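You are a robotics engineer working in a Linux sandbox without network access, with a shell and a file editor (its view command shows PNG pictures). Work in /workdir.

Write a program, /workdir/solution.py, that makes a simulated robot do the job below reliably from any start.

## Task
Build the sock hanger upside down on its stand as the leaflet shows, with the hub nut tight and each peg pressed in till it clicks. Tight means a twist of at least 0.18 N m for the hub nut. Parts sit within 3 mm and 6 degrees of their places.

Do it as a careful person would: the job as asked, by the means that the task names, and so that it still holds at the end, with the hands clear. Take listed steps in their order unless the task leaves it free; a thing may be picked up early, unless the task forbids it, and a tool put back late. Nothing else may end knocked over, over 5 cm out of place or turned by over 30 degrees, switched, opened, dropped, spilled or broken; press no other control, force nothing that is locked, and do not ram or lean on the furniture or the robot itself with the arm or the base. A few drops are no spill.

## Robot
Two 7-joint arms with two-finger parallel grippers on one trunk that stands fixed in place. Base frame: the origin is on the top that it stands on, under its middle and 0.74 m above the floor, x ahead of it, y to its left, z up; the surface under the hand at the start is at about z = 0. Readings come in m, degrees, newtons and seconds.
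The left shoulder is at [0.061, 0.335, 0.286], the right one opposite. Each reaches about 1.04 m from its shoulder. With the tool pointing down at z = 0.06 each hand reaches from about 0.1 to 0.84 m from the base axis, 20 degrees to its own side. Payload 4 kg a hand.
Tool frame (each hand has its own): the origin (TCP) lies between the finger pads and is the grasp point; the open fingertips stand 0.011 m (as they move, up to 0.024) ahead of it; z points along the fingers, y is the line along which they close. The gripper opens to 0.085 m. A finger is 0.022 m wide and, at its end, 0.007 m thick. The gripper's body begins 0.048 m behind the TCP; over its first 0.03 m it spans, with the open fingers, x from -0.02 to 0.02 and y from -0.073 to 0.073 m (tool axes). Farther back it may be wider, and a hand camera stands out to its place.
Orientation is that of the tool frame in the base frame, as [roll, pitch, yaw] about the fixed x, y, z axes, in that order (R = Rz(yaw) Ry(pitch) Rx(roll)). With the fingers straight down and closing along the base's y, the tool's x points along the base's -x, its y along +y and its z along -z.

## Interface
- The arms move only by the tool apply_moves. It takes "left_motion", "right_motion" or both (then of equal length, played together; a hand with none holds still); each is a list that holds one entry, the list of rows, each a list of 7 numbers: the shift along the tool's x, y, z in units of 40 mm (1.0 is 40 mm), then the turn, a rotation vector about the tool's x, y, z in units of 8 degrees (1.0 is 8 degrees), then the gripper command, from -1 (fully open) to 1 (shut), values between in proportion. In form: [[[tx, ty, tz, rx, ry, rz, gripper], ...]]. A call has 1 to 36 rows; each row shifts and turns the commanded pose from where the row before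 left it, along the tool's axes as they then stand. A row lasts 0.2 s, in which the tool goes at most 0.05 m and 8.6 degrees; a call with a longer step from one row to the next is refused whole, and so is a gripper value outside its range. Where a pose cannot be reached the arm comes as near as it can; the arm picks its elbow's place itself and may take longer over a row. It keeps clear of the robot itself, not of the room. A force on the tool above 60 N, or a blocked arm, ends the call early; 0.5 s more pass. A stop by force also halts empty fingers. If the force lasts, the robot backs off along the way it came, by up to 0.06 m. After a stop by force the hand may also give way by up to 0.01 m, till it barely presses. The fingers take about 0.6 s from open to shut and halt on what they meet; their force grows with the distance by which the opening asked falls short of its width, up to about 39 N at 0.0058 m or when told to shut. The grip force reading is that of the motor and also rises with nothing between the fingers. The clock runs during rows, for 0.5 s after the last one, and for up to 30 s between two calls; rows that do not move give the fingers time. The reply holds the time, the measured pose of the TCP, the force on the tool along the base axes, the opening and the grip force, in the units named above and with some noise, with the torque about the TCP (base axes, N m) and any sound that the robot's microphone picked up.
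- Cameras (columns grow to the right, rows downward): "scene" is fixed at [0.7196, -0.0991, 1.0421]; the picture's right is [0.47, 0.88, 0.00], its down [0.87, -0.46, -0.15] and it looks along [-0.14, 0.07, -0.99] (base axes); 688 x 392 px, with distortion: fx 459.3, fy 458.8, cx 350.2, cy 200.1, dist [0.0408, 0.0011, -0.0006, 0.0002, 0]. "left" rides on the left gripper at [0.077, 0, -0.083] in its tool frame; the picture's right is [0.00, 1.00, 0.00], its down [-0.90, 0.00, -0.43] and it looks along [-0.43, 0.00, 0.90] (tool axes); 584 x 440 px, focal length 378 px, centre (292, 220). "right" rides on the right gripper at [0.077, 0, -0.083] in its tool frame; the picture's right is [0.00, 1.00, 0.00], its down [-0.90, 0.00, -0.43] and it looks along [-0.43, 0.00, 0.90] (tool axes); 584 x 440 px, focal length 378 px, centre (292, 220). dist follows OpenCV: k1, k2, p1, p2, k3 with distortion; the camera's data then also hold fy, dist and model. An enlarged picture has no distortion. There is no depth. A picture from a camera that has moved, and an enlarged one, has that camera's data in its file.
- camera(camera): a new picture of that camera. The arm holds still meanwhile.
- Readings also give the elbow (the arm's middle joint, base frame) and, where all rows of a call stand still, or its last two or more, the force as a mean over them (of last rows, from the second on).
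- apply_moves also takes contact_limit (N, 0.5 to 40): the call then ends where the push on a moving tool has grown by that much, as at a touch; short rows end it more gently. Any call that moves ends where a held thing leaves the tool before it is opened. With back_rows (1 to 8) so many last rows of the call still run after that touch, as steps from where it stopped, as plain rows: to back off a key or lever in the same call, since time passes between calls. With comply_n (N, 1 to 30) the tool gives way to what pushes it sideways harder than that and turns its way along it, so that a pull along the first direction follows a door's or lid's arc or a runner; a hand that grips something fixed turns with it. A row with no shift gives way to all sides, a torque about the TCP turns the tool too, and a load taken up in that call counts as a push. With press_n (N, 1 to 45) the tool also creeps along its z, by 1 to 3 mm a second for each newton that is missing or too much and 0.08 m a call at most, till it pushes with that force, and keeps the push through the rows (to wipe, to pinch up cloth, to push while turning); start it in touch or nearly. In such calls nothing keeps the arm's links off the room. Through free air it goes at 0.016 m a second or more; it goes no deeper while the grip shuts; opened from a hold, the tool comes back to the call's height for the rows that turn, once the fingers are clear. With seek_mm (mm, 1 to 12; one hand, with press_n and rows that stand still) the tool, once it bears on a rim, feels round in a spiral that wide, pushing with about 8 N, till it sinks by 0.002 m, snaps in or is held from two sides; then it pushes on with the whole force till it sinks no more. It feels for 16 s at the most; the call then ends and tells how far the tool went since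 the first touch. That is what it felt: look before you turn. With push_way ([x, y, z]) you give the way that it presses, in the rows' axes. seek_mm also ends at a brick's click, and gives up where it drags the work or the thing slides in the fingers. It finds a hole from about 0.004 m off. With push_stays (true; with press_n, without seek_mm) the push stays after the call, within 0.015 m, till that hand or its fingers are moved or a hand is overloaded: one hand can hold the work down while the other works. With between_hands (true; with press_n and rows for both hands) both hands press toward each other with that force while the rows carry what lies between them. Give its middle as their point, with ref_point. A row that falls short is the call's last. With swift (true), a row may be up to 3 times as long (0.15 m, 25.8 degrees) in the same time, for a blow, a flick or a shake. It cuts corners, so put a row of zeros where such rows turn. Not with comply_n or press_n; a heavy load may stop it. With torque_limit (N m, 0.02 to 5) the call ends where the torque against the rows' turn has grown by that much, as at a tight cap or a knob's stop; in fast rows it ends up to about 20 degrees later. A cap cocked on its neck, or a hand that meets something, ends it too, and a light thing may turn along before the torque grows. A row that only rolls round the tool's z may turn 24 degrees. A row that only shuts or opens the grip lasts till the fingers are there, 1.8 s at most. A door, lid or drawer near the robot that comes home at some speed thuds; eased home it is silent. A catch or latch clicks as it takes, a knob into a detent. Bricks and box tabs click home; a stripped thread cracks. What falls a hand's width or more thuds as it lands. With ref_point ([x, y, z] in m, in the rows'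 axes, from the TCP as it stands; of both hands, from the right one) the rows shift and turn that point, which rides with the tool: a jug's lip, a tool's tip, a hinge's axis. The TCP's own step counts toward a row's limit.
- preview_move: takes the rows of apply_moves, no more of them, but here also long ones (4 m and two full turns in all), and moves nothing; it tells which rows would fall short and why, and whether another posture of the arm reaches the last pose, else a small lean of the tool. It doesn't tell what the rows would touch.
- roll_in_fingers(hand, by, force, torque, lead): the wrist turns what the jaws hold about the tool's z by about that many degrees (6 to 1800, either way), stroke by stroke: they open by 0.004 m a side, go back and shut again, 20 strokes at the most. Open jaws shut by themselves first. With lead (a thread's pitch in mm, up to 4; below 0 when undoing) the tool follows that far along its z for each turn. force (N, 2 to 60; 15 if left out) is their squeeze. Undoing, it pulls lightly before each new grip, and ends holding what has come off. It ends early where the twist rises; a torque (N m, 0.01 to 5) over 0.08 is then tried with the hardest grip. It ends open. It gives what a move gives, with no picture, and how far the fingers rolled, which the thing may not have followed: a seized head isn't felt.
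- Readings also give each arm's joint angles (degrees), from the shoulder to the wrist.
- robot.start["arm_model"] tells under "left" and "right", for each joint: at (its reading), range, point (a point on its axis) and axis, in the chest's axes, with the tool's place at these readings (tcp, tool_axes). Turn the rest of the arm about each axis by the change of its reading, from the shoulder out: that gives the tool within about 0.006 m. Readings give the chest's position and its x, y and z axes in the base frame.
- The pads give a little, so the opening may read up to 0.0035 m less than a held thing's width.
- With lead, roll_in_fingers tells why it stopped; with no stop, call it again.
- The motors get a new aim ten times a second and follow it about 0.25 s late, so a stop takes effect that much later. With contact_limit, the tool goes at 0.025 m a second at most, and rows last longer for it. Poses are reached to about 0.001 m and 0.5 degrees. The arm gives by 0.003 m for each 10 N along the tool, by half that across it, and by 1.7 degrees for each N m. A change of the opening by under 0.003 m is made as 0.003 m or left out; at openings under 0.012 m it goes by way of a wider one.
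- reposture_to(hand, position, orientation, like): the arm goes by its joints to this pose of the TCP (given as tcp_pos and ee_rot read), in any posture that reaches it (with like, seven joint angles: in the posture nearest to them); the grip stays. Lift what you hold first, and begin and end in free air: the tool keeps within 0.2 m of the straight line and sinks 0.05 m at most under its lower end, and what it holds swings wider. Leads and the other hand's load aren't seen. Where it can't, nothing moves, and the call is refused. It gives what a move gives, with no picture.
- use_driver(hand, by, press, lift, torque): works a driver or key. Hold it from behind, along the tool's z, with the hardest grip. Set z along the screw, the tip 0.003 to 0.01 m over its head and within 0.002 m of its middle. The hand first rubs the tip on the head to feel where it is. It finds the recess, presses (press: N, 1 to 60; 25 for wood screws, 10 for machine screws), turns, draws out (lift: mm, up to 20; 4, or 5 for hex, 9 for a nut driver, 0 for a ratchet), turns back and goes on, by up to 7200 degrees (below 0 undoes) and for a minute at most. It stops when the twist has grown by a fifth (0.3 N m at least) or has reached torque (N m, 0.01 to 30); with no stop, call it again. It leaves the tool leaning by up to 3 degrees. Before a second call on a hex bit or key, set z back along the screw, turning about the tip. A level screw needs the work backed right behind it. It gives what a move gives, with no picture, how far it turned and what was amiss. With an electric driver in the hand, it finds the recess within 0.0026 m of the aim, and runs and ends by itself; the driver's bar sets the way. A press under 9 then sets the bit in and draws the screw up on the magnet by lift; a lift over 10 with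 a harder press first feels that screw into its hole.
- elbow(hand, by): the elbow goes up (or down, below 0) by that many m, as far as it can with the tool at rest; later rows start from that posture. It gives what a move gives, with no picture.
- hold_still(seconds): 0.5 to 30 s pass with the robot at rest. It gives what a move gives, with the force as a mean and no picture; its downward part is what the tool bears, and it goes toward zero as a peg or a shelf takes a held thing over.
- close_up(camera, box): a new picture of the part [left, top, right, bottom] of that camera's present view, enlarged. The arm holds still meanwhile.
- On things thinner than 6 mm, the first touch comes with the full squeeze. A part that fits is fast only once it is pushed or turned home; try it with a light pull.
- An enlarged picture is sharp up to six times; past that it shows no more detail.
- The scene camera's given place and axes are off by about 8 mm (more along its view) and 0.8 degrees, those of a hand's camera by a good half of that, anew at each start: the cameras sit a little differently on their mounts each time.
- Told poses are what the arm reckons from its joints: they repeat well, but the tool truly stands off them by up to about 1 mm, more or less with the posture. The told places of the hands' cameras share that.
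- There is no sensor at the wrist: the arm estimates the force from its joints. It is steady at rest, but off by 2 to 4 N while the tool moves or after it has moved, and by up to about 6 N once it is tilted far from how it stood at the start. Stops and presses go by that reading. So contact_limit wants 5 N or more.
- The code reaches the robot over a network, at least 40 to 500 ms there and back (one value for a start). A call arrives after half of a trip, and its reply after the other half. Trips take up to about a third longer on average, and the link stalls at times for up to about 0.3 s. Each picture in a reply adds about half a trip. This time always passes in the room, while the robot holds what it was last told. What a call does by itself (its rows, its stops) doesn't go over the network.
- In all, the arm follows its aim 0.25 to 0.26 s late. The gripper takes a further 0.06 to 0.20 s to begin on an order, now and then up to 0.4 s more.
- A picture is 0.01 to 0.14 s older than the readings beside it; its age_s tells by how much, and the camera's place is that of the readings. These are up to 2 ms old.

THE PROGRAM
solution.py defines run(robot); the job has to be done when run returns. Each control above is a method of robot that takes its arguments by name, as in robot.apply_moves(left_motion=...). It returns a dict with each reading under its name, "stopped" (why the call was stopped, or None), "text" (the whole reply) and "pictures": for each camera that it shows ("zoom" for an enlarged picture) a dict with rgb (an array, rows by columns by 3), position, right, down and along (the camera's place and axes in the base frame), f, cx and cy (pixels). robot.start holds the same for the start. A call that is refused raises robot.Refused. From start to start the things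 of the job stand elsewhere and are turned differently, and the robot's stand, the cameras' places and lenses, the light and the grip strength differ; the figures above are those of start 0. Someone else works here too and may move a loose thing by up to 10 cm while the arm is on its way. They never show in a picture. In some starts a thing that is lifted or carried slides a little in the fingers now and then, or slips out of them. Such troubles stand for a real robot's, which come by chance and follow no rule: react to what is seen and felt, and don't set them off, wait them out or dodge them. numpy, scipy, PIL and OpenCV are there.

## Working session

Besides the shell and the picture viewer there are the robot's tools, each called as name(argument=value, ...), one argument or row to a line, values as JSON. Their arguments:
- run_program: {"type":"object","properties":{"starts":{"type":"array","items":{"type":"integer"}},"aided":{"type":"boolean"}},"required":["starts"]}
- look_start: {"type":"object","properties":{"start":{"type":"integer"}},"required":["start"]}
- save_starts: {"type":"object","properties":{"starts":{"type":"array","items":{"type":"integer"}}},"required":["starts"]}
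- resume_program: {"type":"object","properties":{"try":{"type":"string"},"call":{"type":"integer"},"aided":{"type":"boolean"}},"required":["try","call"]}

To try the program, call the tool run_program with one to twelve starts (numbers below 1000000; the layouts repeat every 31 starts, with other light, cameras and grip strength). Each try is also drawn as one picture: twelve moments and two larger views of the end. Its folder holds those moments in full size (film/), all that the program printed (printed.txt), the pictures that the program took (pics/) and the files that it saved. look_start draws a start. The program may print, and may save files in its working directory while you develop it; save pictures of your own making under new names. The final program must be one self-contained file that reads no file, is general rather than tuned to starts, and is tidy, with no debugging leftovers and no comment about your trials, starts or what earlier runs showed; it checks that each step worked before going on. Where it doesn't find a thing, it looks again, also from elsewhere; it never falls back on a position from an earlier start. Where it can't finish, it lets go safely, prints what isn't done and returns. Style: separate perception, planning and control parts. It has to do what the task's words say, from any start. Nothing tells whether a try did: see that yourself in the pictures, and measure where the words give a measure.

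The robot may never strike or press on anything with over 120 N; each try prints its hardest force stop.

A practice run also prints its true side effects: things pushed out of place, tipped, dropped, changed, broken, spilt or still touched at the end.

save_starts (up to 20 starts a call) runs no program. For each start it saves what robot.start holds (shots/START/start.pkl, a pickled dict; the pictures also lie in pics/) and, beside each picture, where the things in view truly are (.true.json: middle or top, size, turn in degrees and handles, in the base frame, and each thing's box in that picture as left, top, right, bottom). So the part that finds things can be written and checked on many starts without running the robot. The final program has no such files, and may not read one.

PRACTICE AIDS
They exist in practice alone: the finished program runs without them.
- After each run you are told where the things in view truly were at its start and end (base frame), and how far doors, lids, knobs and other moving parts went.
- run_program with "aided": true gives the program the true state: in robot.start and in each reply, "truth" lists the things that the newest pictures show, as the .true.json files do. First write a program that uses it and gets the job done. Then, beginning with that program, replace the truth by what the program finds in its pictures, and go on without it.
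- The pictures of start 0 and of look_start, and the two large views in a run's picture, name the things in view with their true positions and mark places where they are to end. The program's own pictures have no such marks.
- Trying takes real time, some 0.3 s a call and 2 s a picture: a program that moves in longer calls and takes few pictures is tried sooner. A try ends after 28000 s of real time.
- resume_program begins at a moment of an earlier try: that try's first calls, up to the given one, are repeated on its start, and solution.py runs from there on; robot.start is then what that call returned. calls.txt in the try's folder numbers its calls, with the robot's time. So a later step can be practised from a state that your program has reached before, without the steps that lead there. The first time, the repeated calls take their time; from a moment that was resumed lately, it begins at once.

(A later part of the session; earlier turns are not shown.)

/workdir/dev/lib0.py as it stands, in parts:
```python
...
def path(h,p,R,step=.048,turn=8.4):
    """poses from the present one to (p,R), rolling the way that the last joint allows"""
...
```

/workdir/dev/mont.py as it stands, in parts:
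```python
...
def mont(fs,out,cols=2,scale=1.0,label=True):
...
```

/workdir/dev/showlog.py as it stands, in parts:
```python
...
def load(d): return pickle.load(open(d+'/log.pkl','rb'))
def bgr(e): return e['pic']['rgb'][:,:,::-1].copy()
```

```bash
cd /workdir; cat dev/lib0.py; cat dev/exp_common.py; cat dev/mk.sh; cat dev/showlog.py; cat dev/mont.py
```

```text
import numpy as np, cv2, pickle, json
from scipy.spatial.transform import Rotation as Rot
np.set_printoptions(precision=4, suppress=True)
def unit(v):
    v=np.asarray(v,float); return v/np.linalg.norm(v)
def frame(z,x):
    z=unit(z); x=unit(np.asarray(x,float)-z*np.dot(x,z)); return np.column_stack([x,np.cross(z,x),z])
def down(yaw):
    a=np.radians(yaw); return frame([0,0,-1],[np.cos(a),np.sin(a),0])
CAM_P=np.array([.077,0,-.083]); CAM_R=np.column_stack([[0,1,0],[-.9027,0,-.4302],[-.4302,0,.9027]])
class Hand:
    def __init__(s,robot,name):
        s.robot=robot; s.name=name; s.grip=-1.; s.upd(robot.start)
    def upd(s,r):
        s.r=r; s.p=np.array(r[s.name+'_tcp_pos']); s.R=Rot.from_euler('xyz',r[s.name+'_ee_rot'],degrees=True).as_matrix()
        s.f=np.array(r[s.name+'_ft_force']); s.gap=r[s.name+'_finger_gap']; s.q=r[s.name+'_joint angles']; return r
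    def rows(s,p,R,step=.04,turn=8.):
        dp=np.asarray(p)-s.p; rv=Rot.from_matrix(s.R.T@R).as_rotvec()
        n=int(max(1,np.ceil(np.linalg.norm(dp)/step),np.ceil(np.degrees(np.linalg.norm(rv))/turn)))
        out=[]
        for i in range(n):
            Ri=s.R@Rot.from_rotvec(rv*i/n).as_matrix()
            out.append([*map(float,Ri.T@dp/n/.04),*map(float,np.degrees(rv)/n/8),float(s.grip)])
        return out
    def raw(s,rows,**k):
        return s.upd(s.robot.apply_moves(**{s.name+'_motion':[rows]},**k))
    def go(s,p,R=None,step=.04,turn=8.,still=0,**k):
        R=s.R if R is None else R
        rows=s.rows(p,R,step,turn)+[[0]*6+[float(s.grip)]]*still
        while rows:
            r=s.raw(rows[:36],**k); rows=rows[36:]
            if r['stopped']: print('STOP',r['stopped']); break
        print(s.name,'t',r['t'],'go',np.asarray(p),'err mm',(s.p-p)*1000,'deg %.2f'%np.degrees(Rot.from_matrix(s.R.T@R).magnitude()),'f',s.f,'gap',s.gap,'q',s.q)
        return r
    def jaw(s,w):
        s.grip=float(np.clip(1-2*w/.085,-1,1)); r=s.raw([[0]*6+[s.grip]]); print(s.name,'jaw',w,s.gap,r[s.name+'_finger_force'],s.f); return r
    def look_pose(s,target,dist,elev,az):
        """camera at dist from target, elevation elev, looking horizontally towards az"""
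        e=np.radians(elev); a=np.radians(az); h=np.array([np.cos(a),np.sin(a),0])
        al=h*np.cos(e)-np.array([0,0,1])*np.sin(e); dn=h*np.sin(e)+np.array([0,0,1])*np.cos(e)
        Rc=np.column_stack([np.cross(dn,al),dn,al]); R=Rc@CAM_R.T
        return np.asarray(target)-al*dist-R@CAM_P, R
    def pic(s):
        return s.robot.camera(camera=s.name)['pictures'][s.name]
    def zoom(s,P,size):
        c=s.p+s.R@CAM_P; v=(s.R@CAM_R).T@(np.asarray(P)-c); u=np.array([292,220])+377.7*v[:2]/v[2]; h=377.7*size/2/v[2]
        b=[int(max(0,u[0]-h*584/440)),int(max(0,u[1]-h)),int(min(584,u[0]+h*584/440)),int(min(440,u[1]+h))]
        return s.robot.close_up(camera=s.name,box=b)['pictures']['zoom']

class Kin:
    def __init__(s,start,name):
        m=start['arm_model'][name]; C=np.array(start['chest axes']).T; o=np.array(start['chest position'])
        s.at=np.radians(m['at']); s.lim=np.radians(m['range']); s.pt=np.array(m['point'])@C.T+o
        s.ax=np.array([unit(a) for a in m['axis']])@C.T; s.tcp=C@np.array(m['tcp'])+o
        s.R0=Rot.from_matrix(C@np.array(m['tool_axes']).T).as_matrix()
    def fk(s,q):
        R=np.eye(3); t=np.zeros(3); P=[];A=[]
        Rs=Rot.from_rotvec(s.ax*(q-s.at)[:,None]).as_matrix()
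        for i in range(7):
            P.append(R@s.pt[i]+t); A.append(R@s.ax[i])
            t=t+R@(s.pt[i]-Rs[i]@s.pt[i]); R=R@Rs[i]
        return R@s.tcp+t,R@s.R0,np.array(P),np.array(A)
    def ik(s,p,R,q0,rest=None,n=60):
        q=np.array(q0,float)
        for it in range(n):
            pp,RR,P,A=s.fk(q)
            e=np.r_[p-pp,.3*Rot.from_matrix(R@RR.T).as_rotvec()]
            J=np.vstack([np.cross(A,pp-P).T,.3*A.T])
            Ji=J.T@np.linalg.inv(J@J.T+1e-4*np.eye(6))
            dq=Ji@e
            if rest is not None and it<n-10: dq+=(np.eye(7)-Ji@J)@((rest-q)*np.array([1,1,1,0,.5,.5,0]))*.3
            dq*=min(1,.4/max(1e-9,np.abs(dq).max()))
            q=q+dq
            q[6]=(q[6]+np.pi)%(2*np.pi)-np.pi
            q[:6]=np.clip(q[:6],s.lim[:6,0]+.03,s.lim[:6,1]-.03)
        return q,np.linalg.norm(e)
REST=np.radians([0,30,-20,80,0,70,0])
LOG=[]
def repost(h,p,R):
    if not hasattr(h,'kin'): h.kin=Kin(h.robot.start,h.name)
    q,e=h.kin.ik(np.array(p,float),R,REST,REST)
    t0=h.r['t']
    try:
        r=h.upd(h.robot.reposture_to(hand=h.name,position=[float(v) for v in p],orientation=[float(v) for v in Rot.from_matrix(R).as_euler('xyz',degrees=True)],like=[float(v) for v in np.degrees(q)]))
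    except h.robot.Refused as ex:
        print('REFUSED',h.name,p,np.degrees(q).round(),e,ex); return None
    print(h.name,'repost t',r['t'],'err',((h.p-p)*1000).round(1),'%.2f'%np.degrees(Rot.from_matrix(h.R.T@R).magnitude()),np.degrees(q).round(),h.q,r['stopped'])
    return r
def log(tag,h,pic,**k):
    LOG.append(dict(tag=tag,hand=h.name if h else None,p=h.p.copy() if h else None,R=h.R.copy() if h else None,gap=h.gap if h else None,pic=pic,**k))
    return pic
def dump():
    pickle.dump(LOG,open('log.pkl','wb'))
def path(h,p,R,step=.048,turn=8.4):
    """poses from the present one to (p,R), rolling the way that the last joint allows"""
    if not hasattr(h,'kin'): h.kin=Kin(h.robot.start,h.name)
    p=np.asarray(p,float); z0,z1=h.R[:,2],R[:,2]
    ax=np.cross(z0,z1); sw=ax*np.arctan2(np.linalg.norm(ax),z0@z1)/max(np.linalg.norm(ax),1e-9)
    D=(Rot.from_rotvec(sw).as_matrix()@h.R).T@R; tw=np.arctan2(D[1,0],D[0,0])
    def at(u,tw): return h.p+(p-h.p)*u,Rot.from_rotvec(sw*u).as_matrix()@h.R@Rot.from_rotvec([0,0,tw*u]).as_matrix()
    q=np.radians(h.q); q7=q[6]
    for u in np.linspace(0,1,7)[1:]:
        qn,e=h.kin.ik(*at(u,tw),q,n=8); q7+=(qn[6]-q[6]+np.pi)%(2*np.pi)-np.pi; q=qn
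    if abs(q7)>np.pi: tw-=2*np.pi*np.sign(q7)*(1 if h.name=='left' else -1)
    n=int(max(1,np.ceil(np.linalg.norm(p-h.p)/step),np.ceil(np.degrees(np.hypot(np.linalg.norm(sw),tw))/turn)))
    return [at((i+1)/n,tw) for i in range(n)],np.degrees(q7)
def torows(h,poses):
    p,R=h.p,h.R; out=[]
    for p1,R1 in poses:
        out.append([*map(float,R.T@(p1-p)/.04),*map(float,np.degrees(Rot.from_matrix(R.T@R1).as_rotvec())/8),float(h.grip)]); p,R=p1,R1
    return out
def fly(h,p,R,swift=False):
    t0=h.r['t']
    poses,q7=path(h,p,R,turn=20 if swift else 8.4); rows=torows(h,poses); n=len(rows)
    while rows:
        r=h.raw(rows[:36],**({'swift':True} if swift else {})); rows=rows[36:]
        if r['stopped']: print('STOP',r['stopped']); break
    print(h.name,'fly n',n,'dt %.1f'%(r['t']-t0),'t',r['t'],'err',((h.p-p)*1000).round(1),'%.2f'%np.degrees(Rot.from_matrix(h.R.T@R).magnitude()),'q7',round(q7),h.q)
    return r
HUB=Shape([lathe((36,-4.5),(36,0),sides=48)]+fourfold(box(10.7,23.8,10.7,23.8,0,9.2))+fourfold(lathe((3,0),(3,10),(2,11),x=21,sides=16))+[lathe((4,0),(4,18.5),(3,19.5),sides=16)]+fourfold(box(36.3,130,-6,6,-.01,0)))
ARM=Shape([box(-60.5,60.5,-10,10,-6,6)],[(x,0,6,3.55,1) for x in (-50.7,-3.6,46.4)])
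PEG=Shape([np.array([(sx*t,sy*6.05,z) for t,z in ((3.1,-33.5),(5.75,-22.9),(8,21.4)) for sx in(-1,1) for sy in(-1,1)])*MM,lathe((8.25,21.4),(8.25,24.4)),lathe((2.9,24.4),(2.9,32.7),(2.1,33.5),sides=16)])
NUT=Shape([lathe((29,0),(29,2.2),sides=48),lathe((14,2.2),(14,19),(12,21),sides=32)])
def T_of(h): return pose(h.p,h.R)
def fit1(v,S,W,sp=(.003,)*3+(.03,)*3,reaches=(4,3,2,1.5,1,.7,.5,.5)):
    y,s=fit_edges([(v,S)],lambda y:[inverse(v.pose)@W@twist(y)],sp,np.array(reaches)*MM,spacing=1*MM); return W@twist(y),s,y
def say(r):
    print('   |',' ; '.join(l for l in r['text'].split('\n') if not l.startswith(('left_','right_','chest','left j','right j'))),'| stopped',r['stopped'],[ (k,r[k]) for k in r if k.split('_')[0] not in('left','right','t','text','stopped','pictures','truth') and not k.startswith(('chest','left','right'))])
def goT(h,T,**k): return h.go(T[:3,3],T[:3,:3],**k)
def flyT(h,T,**k): return fly(h,T[:3,3],T[:3,:3],**k)
def dn(p,yaw): return pose(p,down(yaw))
mk () 
{ 
    ( cat src/a_geometry.py;
    tail -n +3 dev/fitcore.py;
    sed 's/^def frame(/def frame3(/; s/frame(\[0,0,-1\]/frame3([0,0,-1]/; s/^def unit(/def unit3(/' dev/lib0.py;
    cat dev/exp_common.py;
    cat ) > solution.py
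}
import pickle,sys,cv2
sys.path.insert(0,'dev')
from mont import mont
def load(d): return pickle.load(open(d+'/log.pkl','rb'))
def bgr(e): return e['pic']['rgb'][:,:,::-1].copy()
import cv2, glob, sys, numpy as np
def mont(fs,out,cols=2,scale=1.0,label=True):
    ims=[cv2.imread(f) if isinstance(f,str) else f for f in fs]
    ims=[cv2.resize(i,None,fx=scale,fy=scale,interpolation=cv2.INTER_AREA if scale<1 else cv2.INTER_CUBIC) if scale!=1 else i for i in ims]
    H=max(i.shape[0] for i in ims); W=max(i.shape[1] for i in ims)
    rows=(len(ims)+cols-1)//cols
    m=np.zeros((rows*H,cols*W,3),np.uint8)
    for k,i in enumerate(ims):
        y,x=(k//cols)*H,(k%cols)*W
        m[y:y+i.shape[0],x:x+i.shape[1]]=i
        if label and isinstance(fs[k],str): cv2.putText(m,fs[k].split('/')[-1][:-4],(x+4,y+14),0,.45,(255,0,255),1)
    cv2.imwrite(out,m)
if __name__=='__main__':
    mont(sys.argv[4:],sys.argv[1],int(sys.argv[2]),float(sys.argv[3]))
```

```bash
cd /workdir; ls runs/008_start3 runs/008_start3/pics runs/008_start3/film; tail -n 90 solution.py; tail -n 25 runs/008_start3/calls.txt | cut -c1-300; grep -i -n "click\|sound" runs/008_start3/*.txt | head
```

```text
runs/008_start3:
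calls.txt
film
film.png
log.pkl
pics
printed.txt
solution.py

runs/008_start3/film:
00_0s.png
01_19s.png
02_36s.png
03_54s.png
04_72s.png
05_89s.png
06_108s.png
07_230s.png
08_295s.png
09_349s.png
10_391s.png
11_442s.png

runs/008_start3/pics:
102_right.json
102_right.png
106_zoom.json
106_zoom.png
112_zoom.json
112_zoom.png
115_scene.json
115_scene.png
116_zoom.json
116_zoom.png
118_right.json
118_right.png
119_left.json
119_left.png
123_zoom.json
123_zoom.png
124_left.json
124_left.png
128_zoom.json
128_zoom.png
130_zoom.json
130_zoom.png
140_zoom.json
140_zoom.png
144_zoom.json
144_zoom.png
149_zoom.json
149_zoom.png
154_zoom.json
154_zoom.png
158_scene.json
158_scene.png
159_zoom.json
159_zoom.png
161_right.json
161_right.png
162_left.json
162_left.png
166_zoom.json
166_zoom.png
167_left.json
167_left.png
171_zoom.json
171_zoom.png
173_zoom.json
173_zoom.png
183_zoom.json
183_zoom.png
187_zoom.json
187_zoom.png
192_zoom.json
192_zoom.png
197_zoom.json
197_zoom.png
200_scene.json
200_scene.png
201_zoom.json
201_zoom.png
203_right.json
203_right.png
204_left.json
204_left.png
208_zoom.json
208_zoom.png
209_left.json
209_left.png
213_zoom.json
213_zoom.png
215_zoom.json
215_zoom.png
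225_zoom.json
225_zoom.png
229_zoom.json
229_zoom.png
    return pic
def dump():
    pickle.dump(LOG,open('log.pkl','wb'))
def path(h,p,R,step=.048,turn=8.4):
    """poses from the present one to (p,R), rolling the way that the last joint allows"""
    if not hasattr(h,'kin'): h.kin=Kin(h.robot.start,h.name)
    p=np.asarray(p,float); z0,z1=h.R[:,2],R[:,2]
    ax=np.cross(z0,z1); sw=ax*np.arctan2(np.linalg.norm(ax),z0@z1)/max(np.linalg.norm(ax),1e-9)
    D=(Rot.from_rotvec(sw).as_matrix()@h.R).T@R; tw=np.arctan2(D[1,0],D[0,0])
    def at(u,tw): return h.p+(p-h.p)*u,Rot.from_rotvec(sw*u).as_matrix()@h.R@Rot.from_rotvec([0,0,tw*u]).as_matrix()
    q=np.radians(h.q); q7=q[6]
    for u in np.linspace(0,1,7)[1:]:
        qn,e=h.kin.ik(*at(u,tw),q,n=8); q7+=(qn[6]-q[6]+np.pi)%(2*np.pi)-np.pi; q=qn
    if abs(q7)>np.pi: tw-=2*np.pi*np.sign(q7)*(1 if h.name=='left' else -1)
    n=int(max(1,np.ceil(np.linalg.norm(p-h.p)/step),np.ceil(np.degrees(np.hypot(np.linalg.norm(sw),tw))/turn)))
    return [at((i+1)/n,tw) for i in range(n)],np.degrees(q7)
def torows(h,poses):
    p,R=h.p,h.R; out=[]
    for p1,R1 in poses:
        out.append([*map(float,R.T@(p1-p)/.04),*map(float,np.degrees(Rot.from_matrix(R.T@R1).as_rotvec())/8),float(h.grip)]); p,R=p1,R1
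    return out
def fly(h,p,R,swift=False):
    t0=h.r['t']
    poses,q7=path(h,p,R,turn=20 if swift else 8.4); rows=torows(h,poses); n=len(rows)
    while rows:
        r=h.raw(rows[:36],**({'swift':True} if swift else {})); rows=rows[36:]
        if r['stopped']: print('STOP',r['stopped']); break
    print(h.name,'fly n',n,'dt %.1f'%(r['t']-t0),'t',r['t'],'err',((h.p-p)*1000).round(1),'%.2f'%np.degrees(Rot.from_matrix(h.R.T@R).magnitude()),'q7',round(q7),h.q)
    return r
HUB=Shape([lathe((36,-4.5),(36,0),sides=48)]+fourfold(box(10.7,23.8,10.7,23.8,0,9.2))+fourfold(lathe((3,0),(3,10),(2,11),x=21,sides=16))+[lathe((4,0),(4,18.5),(3,19.5),sides=16)]+fourfold(box(36.3,130,-6,6,-.01,0)))
ARM=Shape([box(-60.5,60.5,-10,10,-6,6)],[(x,0,6,3.55,1) for x in (-50.7,-3.6,46.4)])
PEG=Shape([np.array([(sx*t,sy*6.05,z) for t,z in ((3.1,-33.5),(5.75,-22.9),(8,21.4)) for sx in(-1,1) for sy in(-1,1)])*MM,lathe((8.25,21.4),(8.25,24.4)),lathe((2.9,24.4),(2.9,32.7),(2.1,33.5),sides=16)])
NUT=Shape([lathe((29,0),(29,2.2),sides=48),lathe((14,2.2),(14,19),(12,21),sides=32)])
def T_of(h): return pose(h.p,h.R)
def fit1(v,S,W,sp=(.003,)*3+(.03,)*3,reaches=(4,3,2,1.5,1,.7,.5,.5)):
    y,s=fit_edges([(v,S)],lambda y:[inverse(v.pose)@W@twist(y)],sp,np.array(reaches)*MM,spacing=1*MM); return W@twist(y),s,y
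def say(r):
    print('   |',' ; '.join(l for l in r['text'].split('\n') if not l.startswith(('left_','right_','chest','left j','right j'))),'| stopped',r['stopped'],[ (k,r[k]) for k in r if k.split('_')[0] not in('left','right','t','text','stopped','pictures','truth') and not k.startswith(('chest','left','right'))])
def goT(h,T,**k): return h.go(T[:3,3],T[:3,:3],**k)
def flyT(h,T,**k): return fly(h,T[:3,3],T[:3,:3],**k)
def dn(p,yaw): return pose(p,down(yaw))
START3= {'arm_model': {'left': {'at': [17.39, 9.84, -22.97, 88.32, 3.85, 82.65, 139.48], 'range': [[-175.0, 175.0], [-126.0, 126.0], [-175.0, 175.0], [2.0, 145.0], [-175.0, 175.0], [-117.0, 117.0], [-175.0, 175.0]], 'point': [[0.06, 0.33, -0.1283], [0.0616, 0.3351, 0.0], [0.0978, 0.3305, 0.2073], [0.128, 0.3149, 0.415], [0.281, 0.1756, 0.3887], [0.3607, 0.1072, 0.3751], [0.3605, 0.107, 0.2076]], 'axis': [[0.0, 0.0, -1.0], [0.2989, 0.9543, 0.0], [0.1631, -0.0511, 0.9853], [0.6421, 0.7637, -0.0667], [0.7535, -0.6448, -0.1284], [0.6502, 0.7598, -0.0002], [-0.0004, 0.0001, -1.0]], 'slides': [False, False, False, False, False, False, False], 'tcp': [0.3605, 0.1071, 0.0656], 'tool_axes': [[-1.0, 0.0006, 0.0004], [0.0006, 1.0, 0.0001], [-0.0004, 0.0001, -1.0]]}, 'right': {'at': [-27.04, 29.66, -64.72, 80.03, 26.75, 86.54, 143.87], 'range': [[-175.0, 175.0], [-126.0, 126.0], [-175.0, 175.0], [2.0, 145.0], [-175.0, 175.0], [-117.0, 117.0], [-175.0, 175.0]], 'point': [[0.06, -0.33, -0.1283], [0.0576, -0.3348, 0.0], [0.1474, -0.3878, 0.1829], [0.2369, -0.4304, 0.3685], [0.4018, -0.3031, 0.3594], [0.4872, -0.2407, 0.3533], [0.4876, -0.2405, 0.1858]], 'axis': [[0.0, 0.0, 1.0], [0.4546, 0.8907, 0.0], [-0.4408, 0.2249, -0.869], [-0.5058, 0.7375, 0.4475], [-0.8067, -0.5882, 0.0576], [-0.5892, 0.808, -0.0021], [-0.0034, 0.0, 1.0]],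 'slides': [False, False, False, False, False, False, False], 'tcp': [0.4881, -0.2405, 0.0438], 'tool_axes': [[-1.0, 0.0005, -0.0034], [0.0005, 1.0, 0.0], [0.0034, 0.0, -1.0]]}}, 'chest axes': [[1.0, -0.0002, 0.0], [0.0002, 1.0, 0.0], [0.0, 0.0, 1.0]], 'chest position': [-0.0001, 0.0002, 0.2858]}
CAL={'left':twist(np.array([2.1592,-2.8217,6.8617,-0.4221,0.7866,0.1935])*MM),'right':twist(np.array([-1.5981,4.849,-1.2646,2.9905,0.3973,11.9959])*MM)}
HH={'left':pose([.505,-.01,.076])@turn('z',135)@twist(np.array([1.2421,-0.0141,0.2104,-0.1818,-0.2563,0.4494])*MM),'right':pose([.505,-.01,.076])@turn('z',135)@twist(np.array([-0.5899,-1.4853,0.546,-0.2087,0.4944,4.0302])*MM)}
def run(robot):
    print(robot.start.keys())
    A=Hand(robot,'left'); B=Hand(robot,'right'); H=HH['right']
    for h in (A,B): h.kin=Kin(START3,h.name)
    B.grip=1-2*.036/.085
    pegs=[([0.609,0.084,0.019],125,'par',0),([0.638,0.234,0.019],102,'cross',1),([0.483,0.276,0.019],-176,'par2',2)]
    try:
      for c,yaw,mode,k in pegs:
        c=np.array(c); u=-heading(yaw)
        flyT(B,frame([.5,-.2,.28],[0,1,-1],[0,-1,-1]))
        A.grip=1-2*.03/.085
        goT(A,pose([A.p[0],A.p[1],max(.2,A.p[2])],A.R))
        flyT(A,dn(c+u*.007+[0,0,.14],yaw+180))
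        v=View(log('pegtop',A,A.zoom(c,.09)),CAL['left']); P,s,y=fit1(v,PEG,frame(c,u+UP*.05,UP)); print('peg',s,y*1000)
        G=dn(apply(P,[0,0,.007])+[0,0,.0185],yaw_of(P[:3,2])); goT(A,G); A.jaw(0); E=inverse(T_of(A))@P
        goT(A,shift(z=.17)@G)
        flyT(A,frame([.5,.05,.25],[0,-1,-1],[0,1,-1]))
        v=View(log('pegA',A,A.zoom(apply(T_of(A)@E,[0,0,.01]),.06)),CAL['left']); P,s,y=fit1(v,PEG,T_of(A)@E); print('pegA',s,y*1000)
        hold={'par':turn('z',180),'par2':np.eye(4),'cross':turn('z',90)}[mode]@shift(z=-.0335)
        flyT(B,P@hold@shift(z=-.045)); B.raw([[0]*6+[B.grip]])
        log('scene',None,robot.camera(camera='scene')['pictures']['scene'])
        v=View(log('pegB0',B,B.zoom(P[:3,3],.08)),CAL['right']); P,s,y=fit1(v,PEG,P); print('pegB0',s,y*1000)
        say(goT(B,P@hold)); log('hand',B,B.pic()); log('hand',A,A.pic())
        say(B.jaw(0)); print(B.r['left_ft_force'])
        say(A.jaw(.03)); F=inverse(hold)
        goT(A,T_of(A)@shift(z=-.08))
        v=View(log('pegB1',B,B.zoom(apply(T_of(B)@F,[0,0,0]),.07)),CAL['right']); P,s,y=fit1(v,PEG,T_of(B)@F); print('pegB1',s,y*1000); F=inverse(T_of(B))@P
        v=View(log('pegfromA',A,A.pic()),CAL['left'])
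        flyT(A,dn([.45,.3,.3],yaw_of(A.R[:,0])))
        arm=H@turn('z',90*k)@shift(.0717,0,.006)
        seat=arm@shift(-.0036,0,.006+.0244)@turn('x',180)
        if (seat@inverse(F))[:3,0]@B.R[:,0]<0: seat=seat@turn('z',180)
        rel=inverse(arm)@seat
        flyT(B,shift(z=.035)@seat@inverse(F)); B.raw([[0]*6+[B.grip]])
        v=View(log('pegover',B,B.zoom(seat[:3,3]+[0,0,.005],.11)),CAL['right']); P,s,y=fit1(v,PEG,T_of(B)@F); print('pegover',s,y*1000); F=inverse(T_of(B))@P
        arm,s,y=fit1(v,ARM,arm,(.002,.002,.001,.003,.003,.02)); print('arm',s,y*1000); seat=arm@rel
        G=seat@inverse(F)
        goT(B,shift(z=.012)@G)
        log('pegnear',B,B.zoom(seat[:3,3]-[0,0,.015],.06))
        for dz in (.007,.005,.003,.001,-.001,-.003,-.005,-.007):
            r=goT(B,shift(z=dz)@G,still=2); print('   dz',dz,'height',(T_of(B)@F)[2,3]-seat[2,3]); say(r)
            if B.f[2]>30: break
        log('pegin',B,B.zoom(seat[:3,3]-[0,0,.015],.06))
        goT(B,G); B.jaw(.03); goT(B,shift(z=.06)@G)
        log('pegdone',B,B.zoom(seat[:3,3],.1)); B.grip=1-2*.036/.085
    finally: dump()
175 410.4 s camera
176 412.0 s apply_moves
177 413.4 s apply_moves
178 414.7 s apply_moves
179 415.0 s close_up
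180 415.6 s camera
181 417.9 s apply_moves
182 420.4 s apply_moves
183 421.5 s apply_moves
184 421.9 s close_up
185 423.9 s apply_moves
186 424.2 s close_up
187 426.6 s apply_moves
188 428.0 s apply_moves
189 429.4 s apply_moves
190 430.9 s apply_moves
191 432.3 s apply_moves
192 433.7 s apply_moves
193 435.1 s apply_moves
194 436.6 s apply_moves
195 437.0 s close_up
196 438.2 s apply_moves
197 440.5 s apply_moves
198 441.7 s apply_moves
199 442.1 s close_up
```

```bash
cd /workdir; python -c "
import sys; sys.path.insert(0,'dev')
from showlog import *
L=load('runs/008_start3')
for i,e in enumerate(L): print(i,e['tag'],e['hand'],e['pic']['rgb'].shape)
"
```

```text
0 pegtop left (440, 584, 3)
1 pegA left (440, 584, 3)
2 scene None (392, 688, 3)
3 pegB0 right (440, 584, 3)
4 hand right (440, 584, 3)
5 hand left (440, 584, 3)
6 pegB1 right (440, 584, 3)
7 pegfromA left (440, 584, 3)
8 pegover right (440, 584, 3)
9 pegnear right (440, 584, 3)
10 pegin right (440, 584, 3)
11 pegdone right (440, 584, 3)
12 pegtop left (440, 584, 3)
13 pegA left (440, 584, 3)
14 scene None (392, 688, 3)
15 pegB0 right (440, 584, 3)
16 hand right (440, 584, 3)
17 hand left (440, 584, 3)
18 pegB1 right (440, 584, 3)
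19 pegfromA left (440, 584, 3)
20 pegover right (440, 584, 3)
21 pegnear right (440, 584, 3)
22 pegin right (440, 584, 3)
23 pegdone right (440, 584, 3)
24 pegtop left (440, 584, 3)
25 pegA left (440, 584, 3)
26 scene None (392, 688, 3)
27 pegB0 right (440, 584, 3)
28 hand right (440, 584, 3)
29 hand left (440, 584, 3)
30 pegB1 right (440, 584, 3)
31 pegfromA left (440, 584, 3)
32 pegover right (440, 584, 3)
33 pegnear right (440, 584, 3)
34 pegin right (440, 584, 3)
35 pegdone right (440, 584, 3)
```

```bash
cd /workdir; python -c "
import sys; sys.path.insert(0,'dev')
from showlog import *
L=load('runs/008_start3')
mont([bgr(e) for e in L[24:36]],'pics/m8c.png',cols=3,scale=0.9)
mont([bgr(e) for e in L[12:24]],'pics/m8b.png',cols=3,scale=0.9)
"
```

```text
(no output)
```

View /workdir/pics/m8c.png

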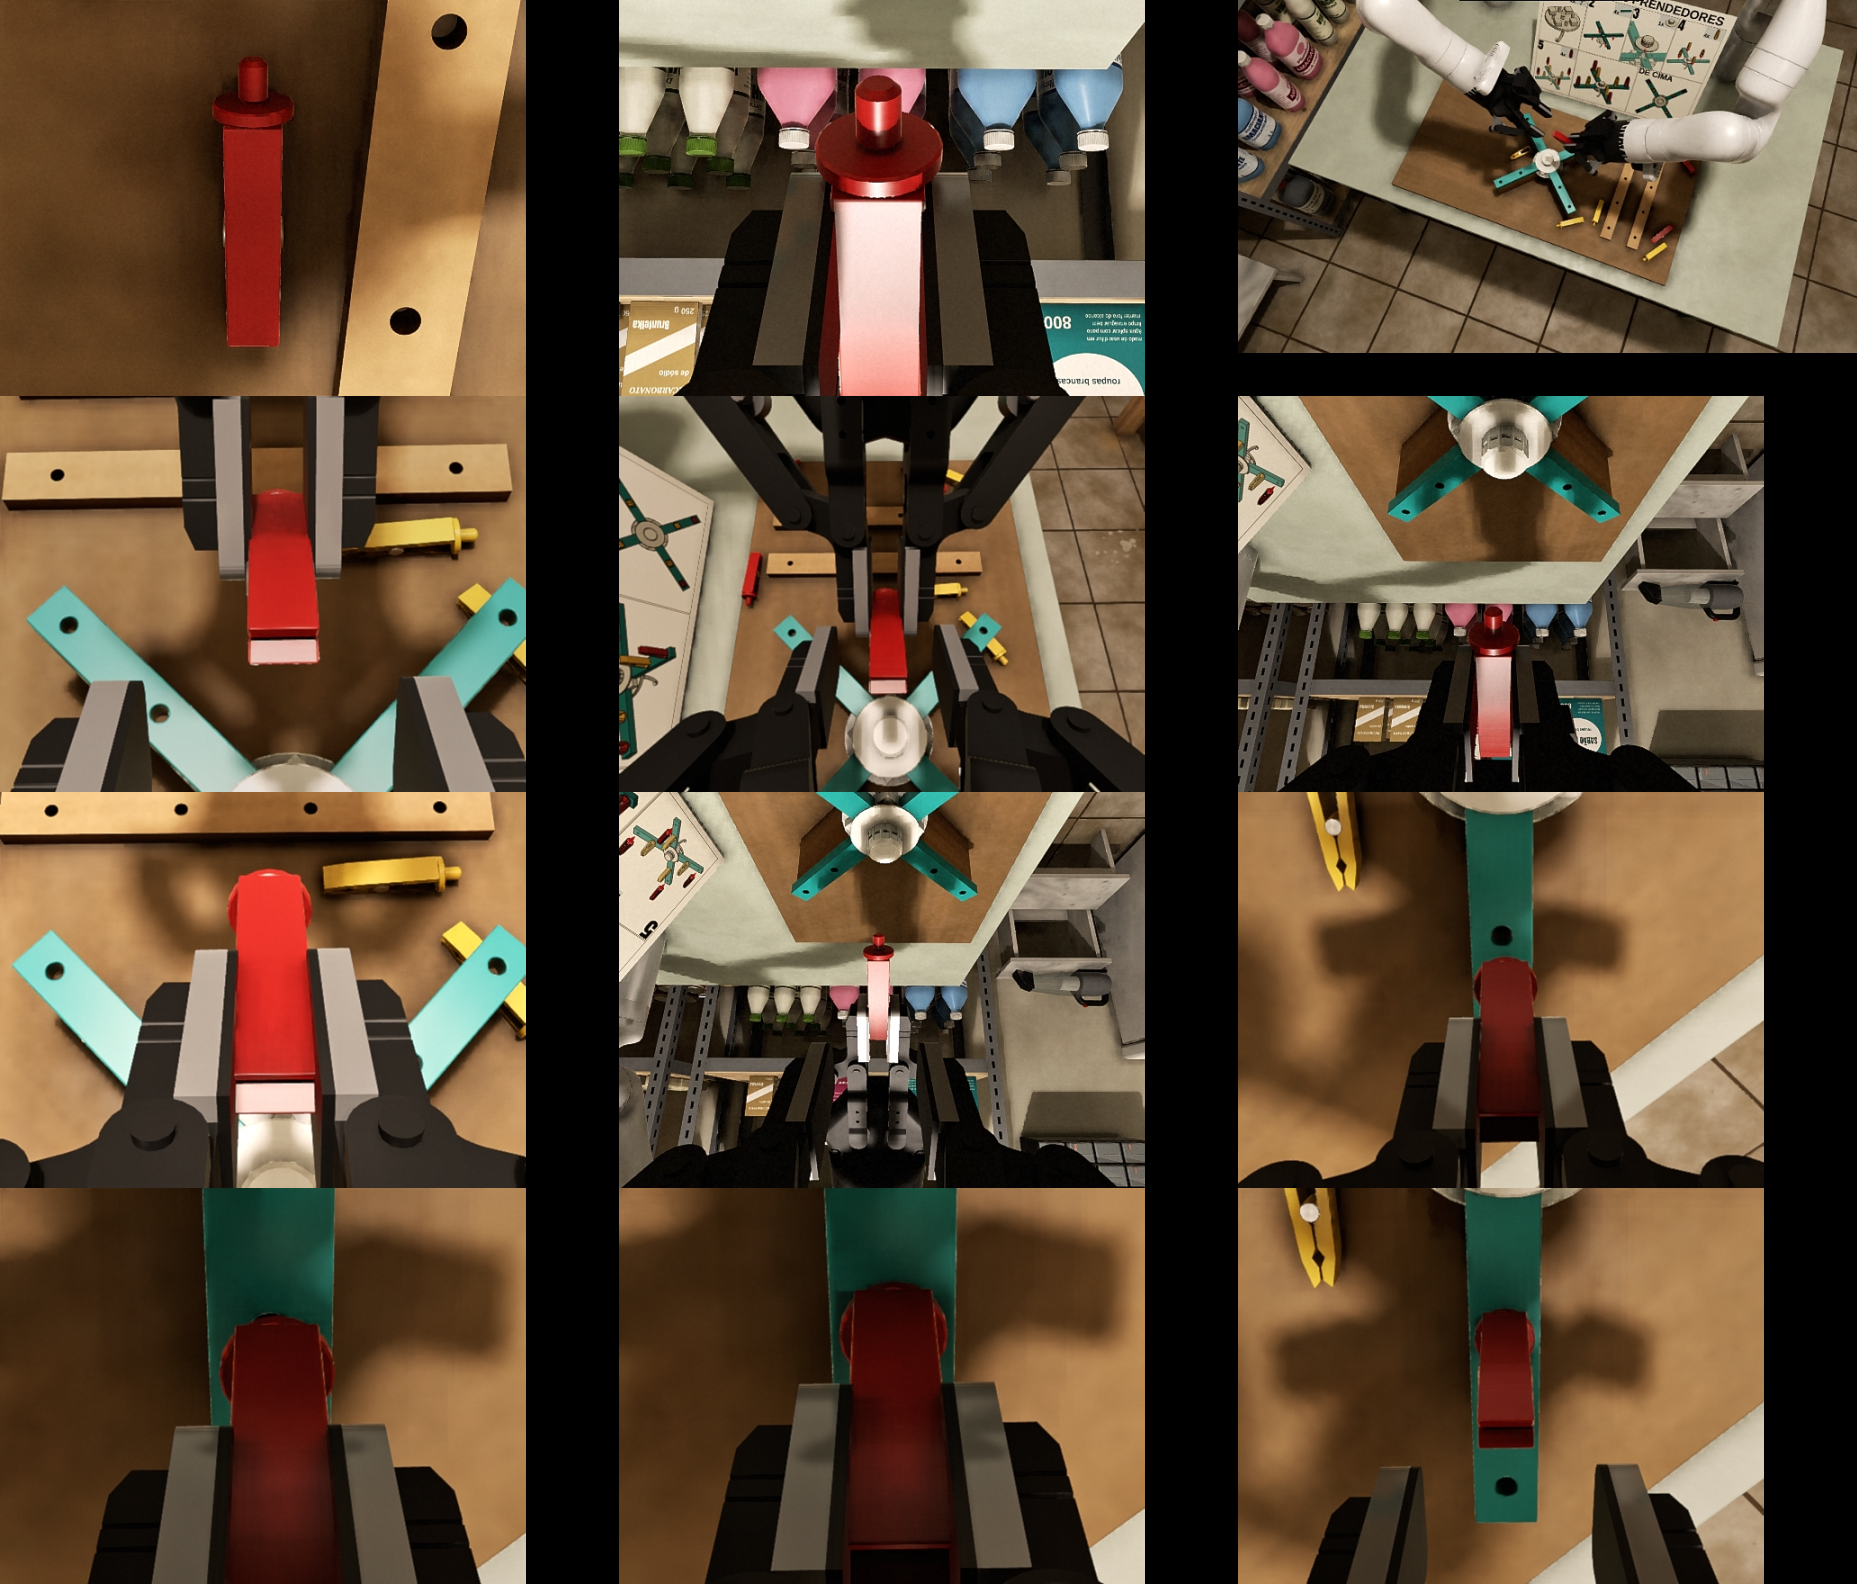

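View /workdir/runs/008_start3/film.png

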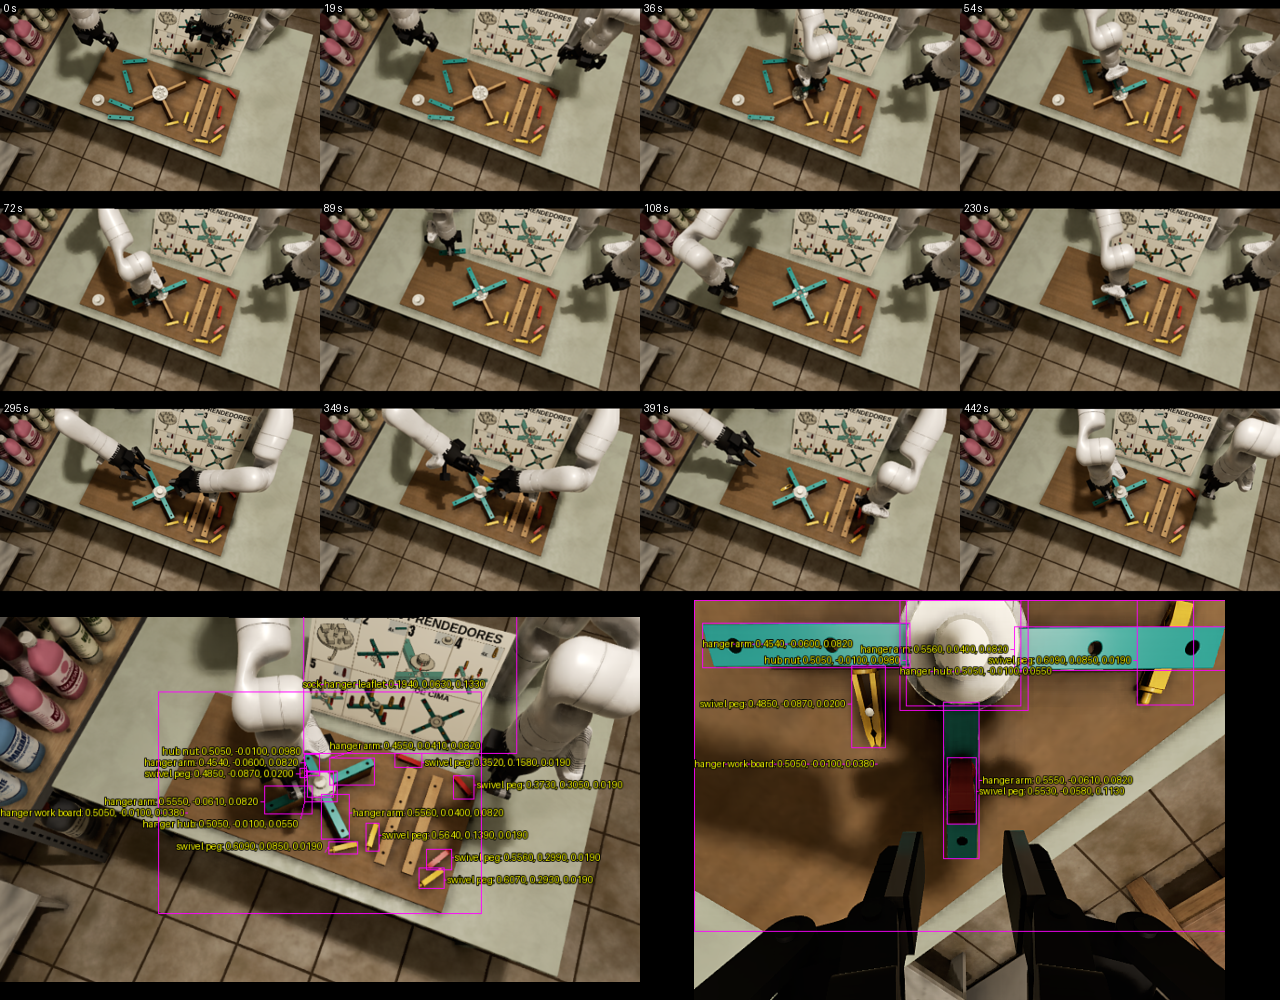

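```bash
cd /workdir; sed -n 1,200p runs/007_start3/printed.txt | cut -c1-260 | tail -n 50; ls shots/3 shots/3/pics; cat shots/3/pics/000_scene.true.json | head -c 3000
```

```text
right t 64.0 go [ 0.4905 -0.1859  0.0392] err mm [ 0.0633 -0.8164  0.1758] deg 0.26 f [-0.7 -0.4  0.2] gap 0.04 q [8.7, 41.6, -14.1, 104.0, 15.4, 36.3, 6.8]
right jaw 0 0.02 29.9 [-0.6 -0.2  1. ]
   | t: 65.4 | stopped None [('truth', [{'name': 'hanger arm', 'centre': [0.455, 0.041, 0.082], 'size': [0.121, 0.02, 0.012], 'yaw': 135.0, 'tilt': 0, 'foot_top_z': [0.076, 0.088]}, {'name': 'hanger arm', 'centre': [0.455, -0.061, 0.082], 'size': [0.121, 0.02,
right t 67.0 go [ 0.4905 -0.1859  0.1392] err mm [-0.5367  0.1836  0.6758] deg 0.28 f [ 1.1 -1.  -0.7] gap 0.02 q [7.0, 31.6, -17.3, 98.8, 11.9, 51.5, 9.3]
held 0.8304747939109802 [-0.0481  0.0386 -0.8124 -0.4292 -9.0051  9.5043]
right fly n 12 dt 3.8 t 70.8 err [0.1 0.1 0.1] 0.32 q7 84 [9.1, 49.8, -39.1, 73.3, 31.3, 67.7, 84.7]
held 0.7468740344047546 [  0.67     0.7191   0.9336  -0.4913 -13.1681  -2.5965]
hub 0.37784940004348755 [-0.3449  0.3143  0.0813 -0.0168  0.0156  4.6447]
right t 72.5 go [ 0.5578 -0.0603  0.1173] err mm [ 0.2456 -0.3155 -0.3164] deg 0.40 f [-0.5 -1.4  0.7] gap 0.02 q [8.4, 50.9, -39.1, 75.0, 31.7, 65.0, 85.1]
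right t 74.1 go [ 0.5578 -0.0603  0.1013] err mm [0.6456 0.3845 2.6836] deg 0.37 f [-0.5 -0.8  4.8] gap 0.02 q [9.0, 51.9, -38.3, 75.2, 32.3, 64.0, 84.6]
   | t: 74.1 | stopped None [('truth', [{'name': 'hanger arm', 'centre': [0.455, 0.041, 0.082], 'size': [0.121, 0.02, 0.012], 'yaw': 135.0, 'tilt': 0, 'foot_top_z': [0.076, 0.088]}, {'name': 'hanger arm', 'centre': [0.455, -0.061, 0.082], 'size': [0.121, 0.02,
right jaw 0.04 0.04 0.0 [ 0.3 -0.5  0.6]
   | t: 76.3 | stopped None [('truth', [{'name': 'hanger arm', 'centre': [0.455, 0.041, 0.082], 'size': [0.121, 0.02, 0.012], 'yaw': 135.0, 'tilt': 0, 'foot_top_z': [0.076, 0.088]}, {'name': 'hanger arm', 'centre': [0.455, -0.061, 0.082], 'size': [0.121, 0.02,
right t 77.7 go [ 0.5582 -0.0597  0.1538] err mm [-0.3 -0.7 -2.2] deg 0.61 f [ 1.1 -1.2 -0.7] gap 0.04 q [8.5, 48.9, -39.9, 71.6, 29.9, 70.3, 86.7]
right fly n 24 dt 5.6 t 83.3 err [ 1.  -0.8 -0.5] 0.41 q7 212 [31.4, 19.8, 11.0, 121.0, -6.0, 39.4, -81.5]
arm 0.9973545074462891 [ 0.1673 -2.4493  1.0047  0.6464  6.3273  3.058 ]
right t 85.3 go [ 0.3781 -0.1928  0.0395] err mm [-0.7492 -0.6867 -0.1047] deg 0.41 f [ 0.3 -0.2  0.9] gap 0.04 q [28.6, 32.8, 7.5, 125.0, -10.5, 23.3, -77.3]
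right jaw 0 0.02 30.1 [-0.2 -0.4  0.9]
   | t: 86.8 | stopped None [('truth', [{'name': 'hanger arm', 'centre': [0.455, 0.041, 0.082], 'size': [0.121, 0.02, 0.012], 'yaw': 135.0, 'tilt': 0, 'foot_top_z': [0.076, 0.088]}, {'name': 'hanger arm', 'centre': [0.455, -0.061, 0.082], 'size': [0.121, 0.02,
right t 89.0 go [ 0.3781 -0.1928  0.1395] err mm [ 0.2508  0.7133 -0.3047] deg 0.14 f [ 0.1 -1.2 -1.2] gap 0.02 q [32.7, 19.1, 12.1, 119.5, -6.1, 42.0, -81.5]
held 0.7499589323997498 [  0.4491   0.5988  -0.7001  -1.8904 -13.6637   8.2194]
right fly n 9 dt 3.3 t 92.3 err [-1.4  0.7 -0.4] 0.32 q7 -158 [48.2, 52.2, 26.6, 60.1, -21.9, 72.6, -159.0]
held 0.7897246479988098 [ 0.2328 -0.168  -0.6659 -0.1187 -9.2793 -6.1599]
hub 0.3599044978618622 [-0.7448 -0.4084  0.2398  0.0267  0.088   6.4371]
right t 93.9 go [0.5566 0.0416 0.119 ] err mm [-0.0028  0.0552  0.4264] deg 0.30 f [ 0.6  0.1 -0.8] gap 0.02 q [47.6, 53.4, 26.1, 60.1, -22.2, 71.8, -158.1]
STOP stopped in row 1 (right hand): the force on the tool changed by as much as was asked; the commanded pose now lies on the row's line, as far along as the tool got
right t 95.8 go [0.5566 0.0416 0.103 ] err mm [0.8972 0.4552 3.5264] deg 0.18 f [-0.6 -0.6  2.2] gap 0.02 q [47.7, 54.4, 26.0, 60.6, -22.4, 70.3, -157.9]
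   | t: 95.8 ; stopped in row 1 (right hand): the force on the tool changed by as much as was asked; the commanded pose now lies on the row's line, as far along as the tool got | stopped stopped in row 1 (right hand): the force on the tool changed by as much a
right jaw 0.04 0.04 0.0 [-0.1 -0.5  0.5]
   | t: 97.5 | stopped None [('truth', [{'name': 'hanger arm', 'centre': [0.455, 0.041, 0.082], 'size': [0.121, 0.02, 0.012], 'yaw': 135.0, 'tilt': 0, 'foot_top_z': [0.076, 0.088]}, {'name': 'hanger arm', 'centre': [0.455, -0.06, 0.082], 'size': [0.121, 0.02, 
right t 98.8 go [0.5575 0.042  0.1564] err mm [-0.1  0.  -0.2] deg 0.14 f [-0.2  0.6 -0.6] gap 0.04 q [47.6, 51.6, 26.8, 56.8, -21.4, 76.6, -159.0]
right fly n 7 dt 3.1 t 101.9 err [-0.9  0.4  1.9] 0.67 q7 -165 [24.6, 46.3, 37.9, 75.4, -28.1, 68.0, -165.1]
nut 0.8221697807312012 [ 1.4956  0.0458  1.2965  1.0273 -3.2414 -1.2655]
right t 103.9 go [ 0.6235 -0.282   0.0423] err mm [ 0.2044  0.3542 -0.2965] deg 0.28 f [0.9 0.1 0. ] gap 0.05 q [22.8, 53.9, 34.1, 80.3, -33.4, 56.0, -161.0]
right jaw 0 0.0281 29.8 [ 0.1 -0.2 -0.5]
   | t: 106.0 | stopped None [('truth', [{'name': 'hanger arm', 'centre': [0.455, 0.041, 0.082], 'size': [0.121, 0.02, 0.012], 'yaw': 135.0, 'tilt': 0, 'foot_top_z': [0.076, 0.088]}, {'name': 'hanger arm', 'centre': [0.455, -0.06, 0.082], 'size': [0.121, 0.02,
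right t 107.6 go [ 0.6235 -0.282   0.1623] err mm [-0.5956  0.1542  1.0035] deg 0.37 f [-0.8 -0.9 -1.6] gap 0.0281 q [24.3, 45.0, 38.4, 73.7, -27.9, 70.6, -164.7]
right fly n 43 dt 10.3 t 117.9 err [ 1.2  0.3 -2. ] 0.43 q7 -194 [10.8, 50.9, -49.5, 77.5, 39.3, 68.9, 116.3]
held 0.605056643486023 [ 0.0231 -0.6326 -0.8123  4.0084  4.8383 -2.3291]
STOP stopped in row 1 (right hand): the force on the tool changed by as much as was asked; the commanded pose now lies on the row's line, as far along as the tool got
right t 120.2 go [ 0.5069 -0.0098  0.1162] err mm [-0.4637 -0.3167  7.6512] deg 0.20 f [-0.4 -0.2  1.5] gap 0.0272 q [11.0, 51.8, -48.9, 78.5, 39.8, 67.4, 115.8]
   | t: 120.2 ; stopped in row 1 (right hand): the force on the tool changed by as much as was asked; the commanded pose now lies on the row's line, as far along as the tool got | stopped stopped in row 1 (right hand): the force on the tool changed by as much 
nut z [-0.0004 -0.0003  0.0191]
   | t: 169.9 ; fingers rolled: 720.0 ; strokes: 5 | stopped None [('fingers rolled', 720.0), ('strokes', 5), ('truth', [{'name': 'hanger arm', 'centre': [0.456, 0.042, 0.082], 'size': [0.121, 0.02, 0.012], 'yaw': 134.0, 'tilt': 0, 'foot_top_z': [0.076, 0.088]
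[34.5, 42.2, -1.4, 79.4, 0.6, 58.6, -35.9] [-0.3 -0.4 -0.5] 0.0413 [0.08, -0.05, 0.05] nut z [-0.0007 -0.0004  0.0184]
   | t: 229.5 ; fingers rolled: 720.0 ; strokes: 6 | stopped None [('fingers rolled', 720.0), ('strokes', 6), ('truth', [{'name': 'hanger arm', 'centre': [0.456, 0.042, 0.082], 'size': [0.121, 0.02, 0.012], 'yaw': 134.0, 'tilt': 0, 'foot_top_z': [0.076, 0.088]
[35.2, 42.6, -0.3, 78.8, -0.1, 59.2, -35.7] [ 1.2  0.6 -1.3] 0.0408 [0.0, 0.35, 0.07] nut z [ 0.0001 -0.0007  0.0177]
   | t: 271.4 ; fingers rolled: 405.0 ; strokes: 5 ; stopped: the twist at the wrist rose to the torque asked for | stopped the twist at the wrist rose to the torque asked for [('fingers rolled', 405.0), ('strokes', 5), ('truth', [{'name': 'hanger arm', 'centr
[35.8, 42.6, 1.1, 78.7, -1.6, 59.5, -40.0] [ 0.1 -0.2 -0.2] 0.0408 [0.06, 0.05, 0.16] nut z [-0.0003 -0.0008  0.0178]
right t 273.1 go [ 0.5064 -0.0098  0.1826] err mm [0.  0.1 0.6] deg 0.14 f [ 0.1  1.  -0.4] gap 0.0408 q [35.9, 38.7, 1.3, 74.0, -1.4, 68.0, -40.2]
shots/3:
pics
start.pkl

shots/3/pics:
000_left.json
000_left.png
000_left.true.json
000_right.json
000_right.png
000_right.true.json
000_scene.json
000_scene.png
000_scene.true.json
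{"time_s": 0.0, "things": [{"name": "hanger arm", "centre": [0.609, -0.171, 0.018], "size": [0.121, 0.02, 0.012], "yaw": -92.0, "tilt": 0, "foot_top_z": [0.012, 0.024], "box": [232, 193, 287, 222]}, {"name": "hanger arm", "centre": [0.665, -0.145, 0.018], "size": [0.121, 0.02, 0.012], "yaw": 106.0, "tilt": 0, "foot_top_z": [0.012, 0.024], "box": [231, 228, 289, 242]}, {"name": "hanger arm", "centre": [0.489, -0.186, 0.018], "size": [0.121, 0.02, 0.012], "yaw": -142.0, "tilt": 0, "foot_top_z": [0.012, 0.024], "box": [263, 132, 286, 183]}, {"name": "hanger arm", "centre": [0.376, -0.194, 0.018], "size": [0.121, 0.02, 0.012], "yaw": 115.0, "tilt": 0, "foot_top_z": [0.012, 0.024], "box": [264, 107, 317, 120]}, {"name": "swivel peg", "centre": [0.607, 0.293, 0.019], "size": [0.017, 0.017, 0.067], "yaw": 145.0, "tilt": 93, "foot_top_z": [0.009, 0.03], "box": [450, 269, 477, 291]}, {"name": "swivel peg", "centre": [0.556, 0.299, 0.019], "size": [0.017, 0.017, 0.067], "yaw": -32.0, "tilt": 93, "foot_top_z": [0.009, 0.03], "box": [458, 249, 485, 271]}, {"name": "swivel peg", "centre": [0.564, 0.139, 0.019], "size": [0.017, 0.017, 0.067], "yaw": -178.0, "tilt": 93, "foot_top_z": [0.009, 0.03], "box": [393, 221, 407, 251]}, {"name": "swivel peg", "centre": [0.352, 0.158, 0.019], "size": [0.017, 0.017, 0.067], "yaw": 90.0, "tilt": 93, "foot_top_z": [0.009, 0.03], "box": [424, 146, 453, 161]}, {"name": "swivel peg", "centre": [0.638, 0.234, 0.019], "size": [0.017, 0.017, 0.067], "yaw": 102.0, "tilt": 93, "foot_top_z": [0.009, 0.03], "box": [415, 279, 447, 290]}, {"name": "swivel peg", "centre": [0.483, 0.276, 0.019], "size": [0.017, 0.017, 0.067], "yaw": -176.0, "tilt": 93, "foot_top_z": [0.009, 0.03], "box": [465, 209, 477, 238]}, {"name": "swivel peg", "centre": [0.609, 0.084, 0.019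], "size": [0.017, 0.017, 0.067], "yaw": 125.0, "tilt": 93, "foot_top_z": [0.009, 0.03], "box": [353, 241, 384, 254]}, {"name": "swivel peg", "centre": [0.373, 0.305, 0.019], "size": [0.017, 0.017, 0.067], "yaw": -126.0, "tilt": 93, "foot_top_z": [0.009, 0.03], "box": [487, 170, 509, 195]}, {"name": "hub nut", "centre": [0.622, -0.282, 0.023], "size": [0.058, 0.058, 0.021], "yaw": 176.0, "tilt": 0, "foot_top_z": [0.012, 0.033], "box": [198, 184, 225, 209]}, {"name": "sock hanger leaflet", "centre": [0.194, 0.063, 0.133], "size": [0.42, 0.193, 0.265], "yaw": 93.0, "tilt": 0, "foot_top_z": [0.0, 0.265], "box": [323, -1, 555, 146]}, {"name": "hanger hub", "centre": [0.505, -0.01, 0.055], "size": [0.072, 0.072, 0.081], "yaw": 135.0, "tilt": 0, "foot_top_z": [0.014, 0.095], "box": [327, 165, 361, 198]}, {"name": "hanger work board", "centre": [0.505, -0.01, 0.038], "size": [0.7, 0.33, 0.076], "yaw": 90.0, "tilt": 0, "foot_top_z": [0.0, 0.076], "box": [170, 80, 517, 318]}]}
```

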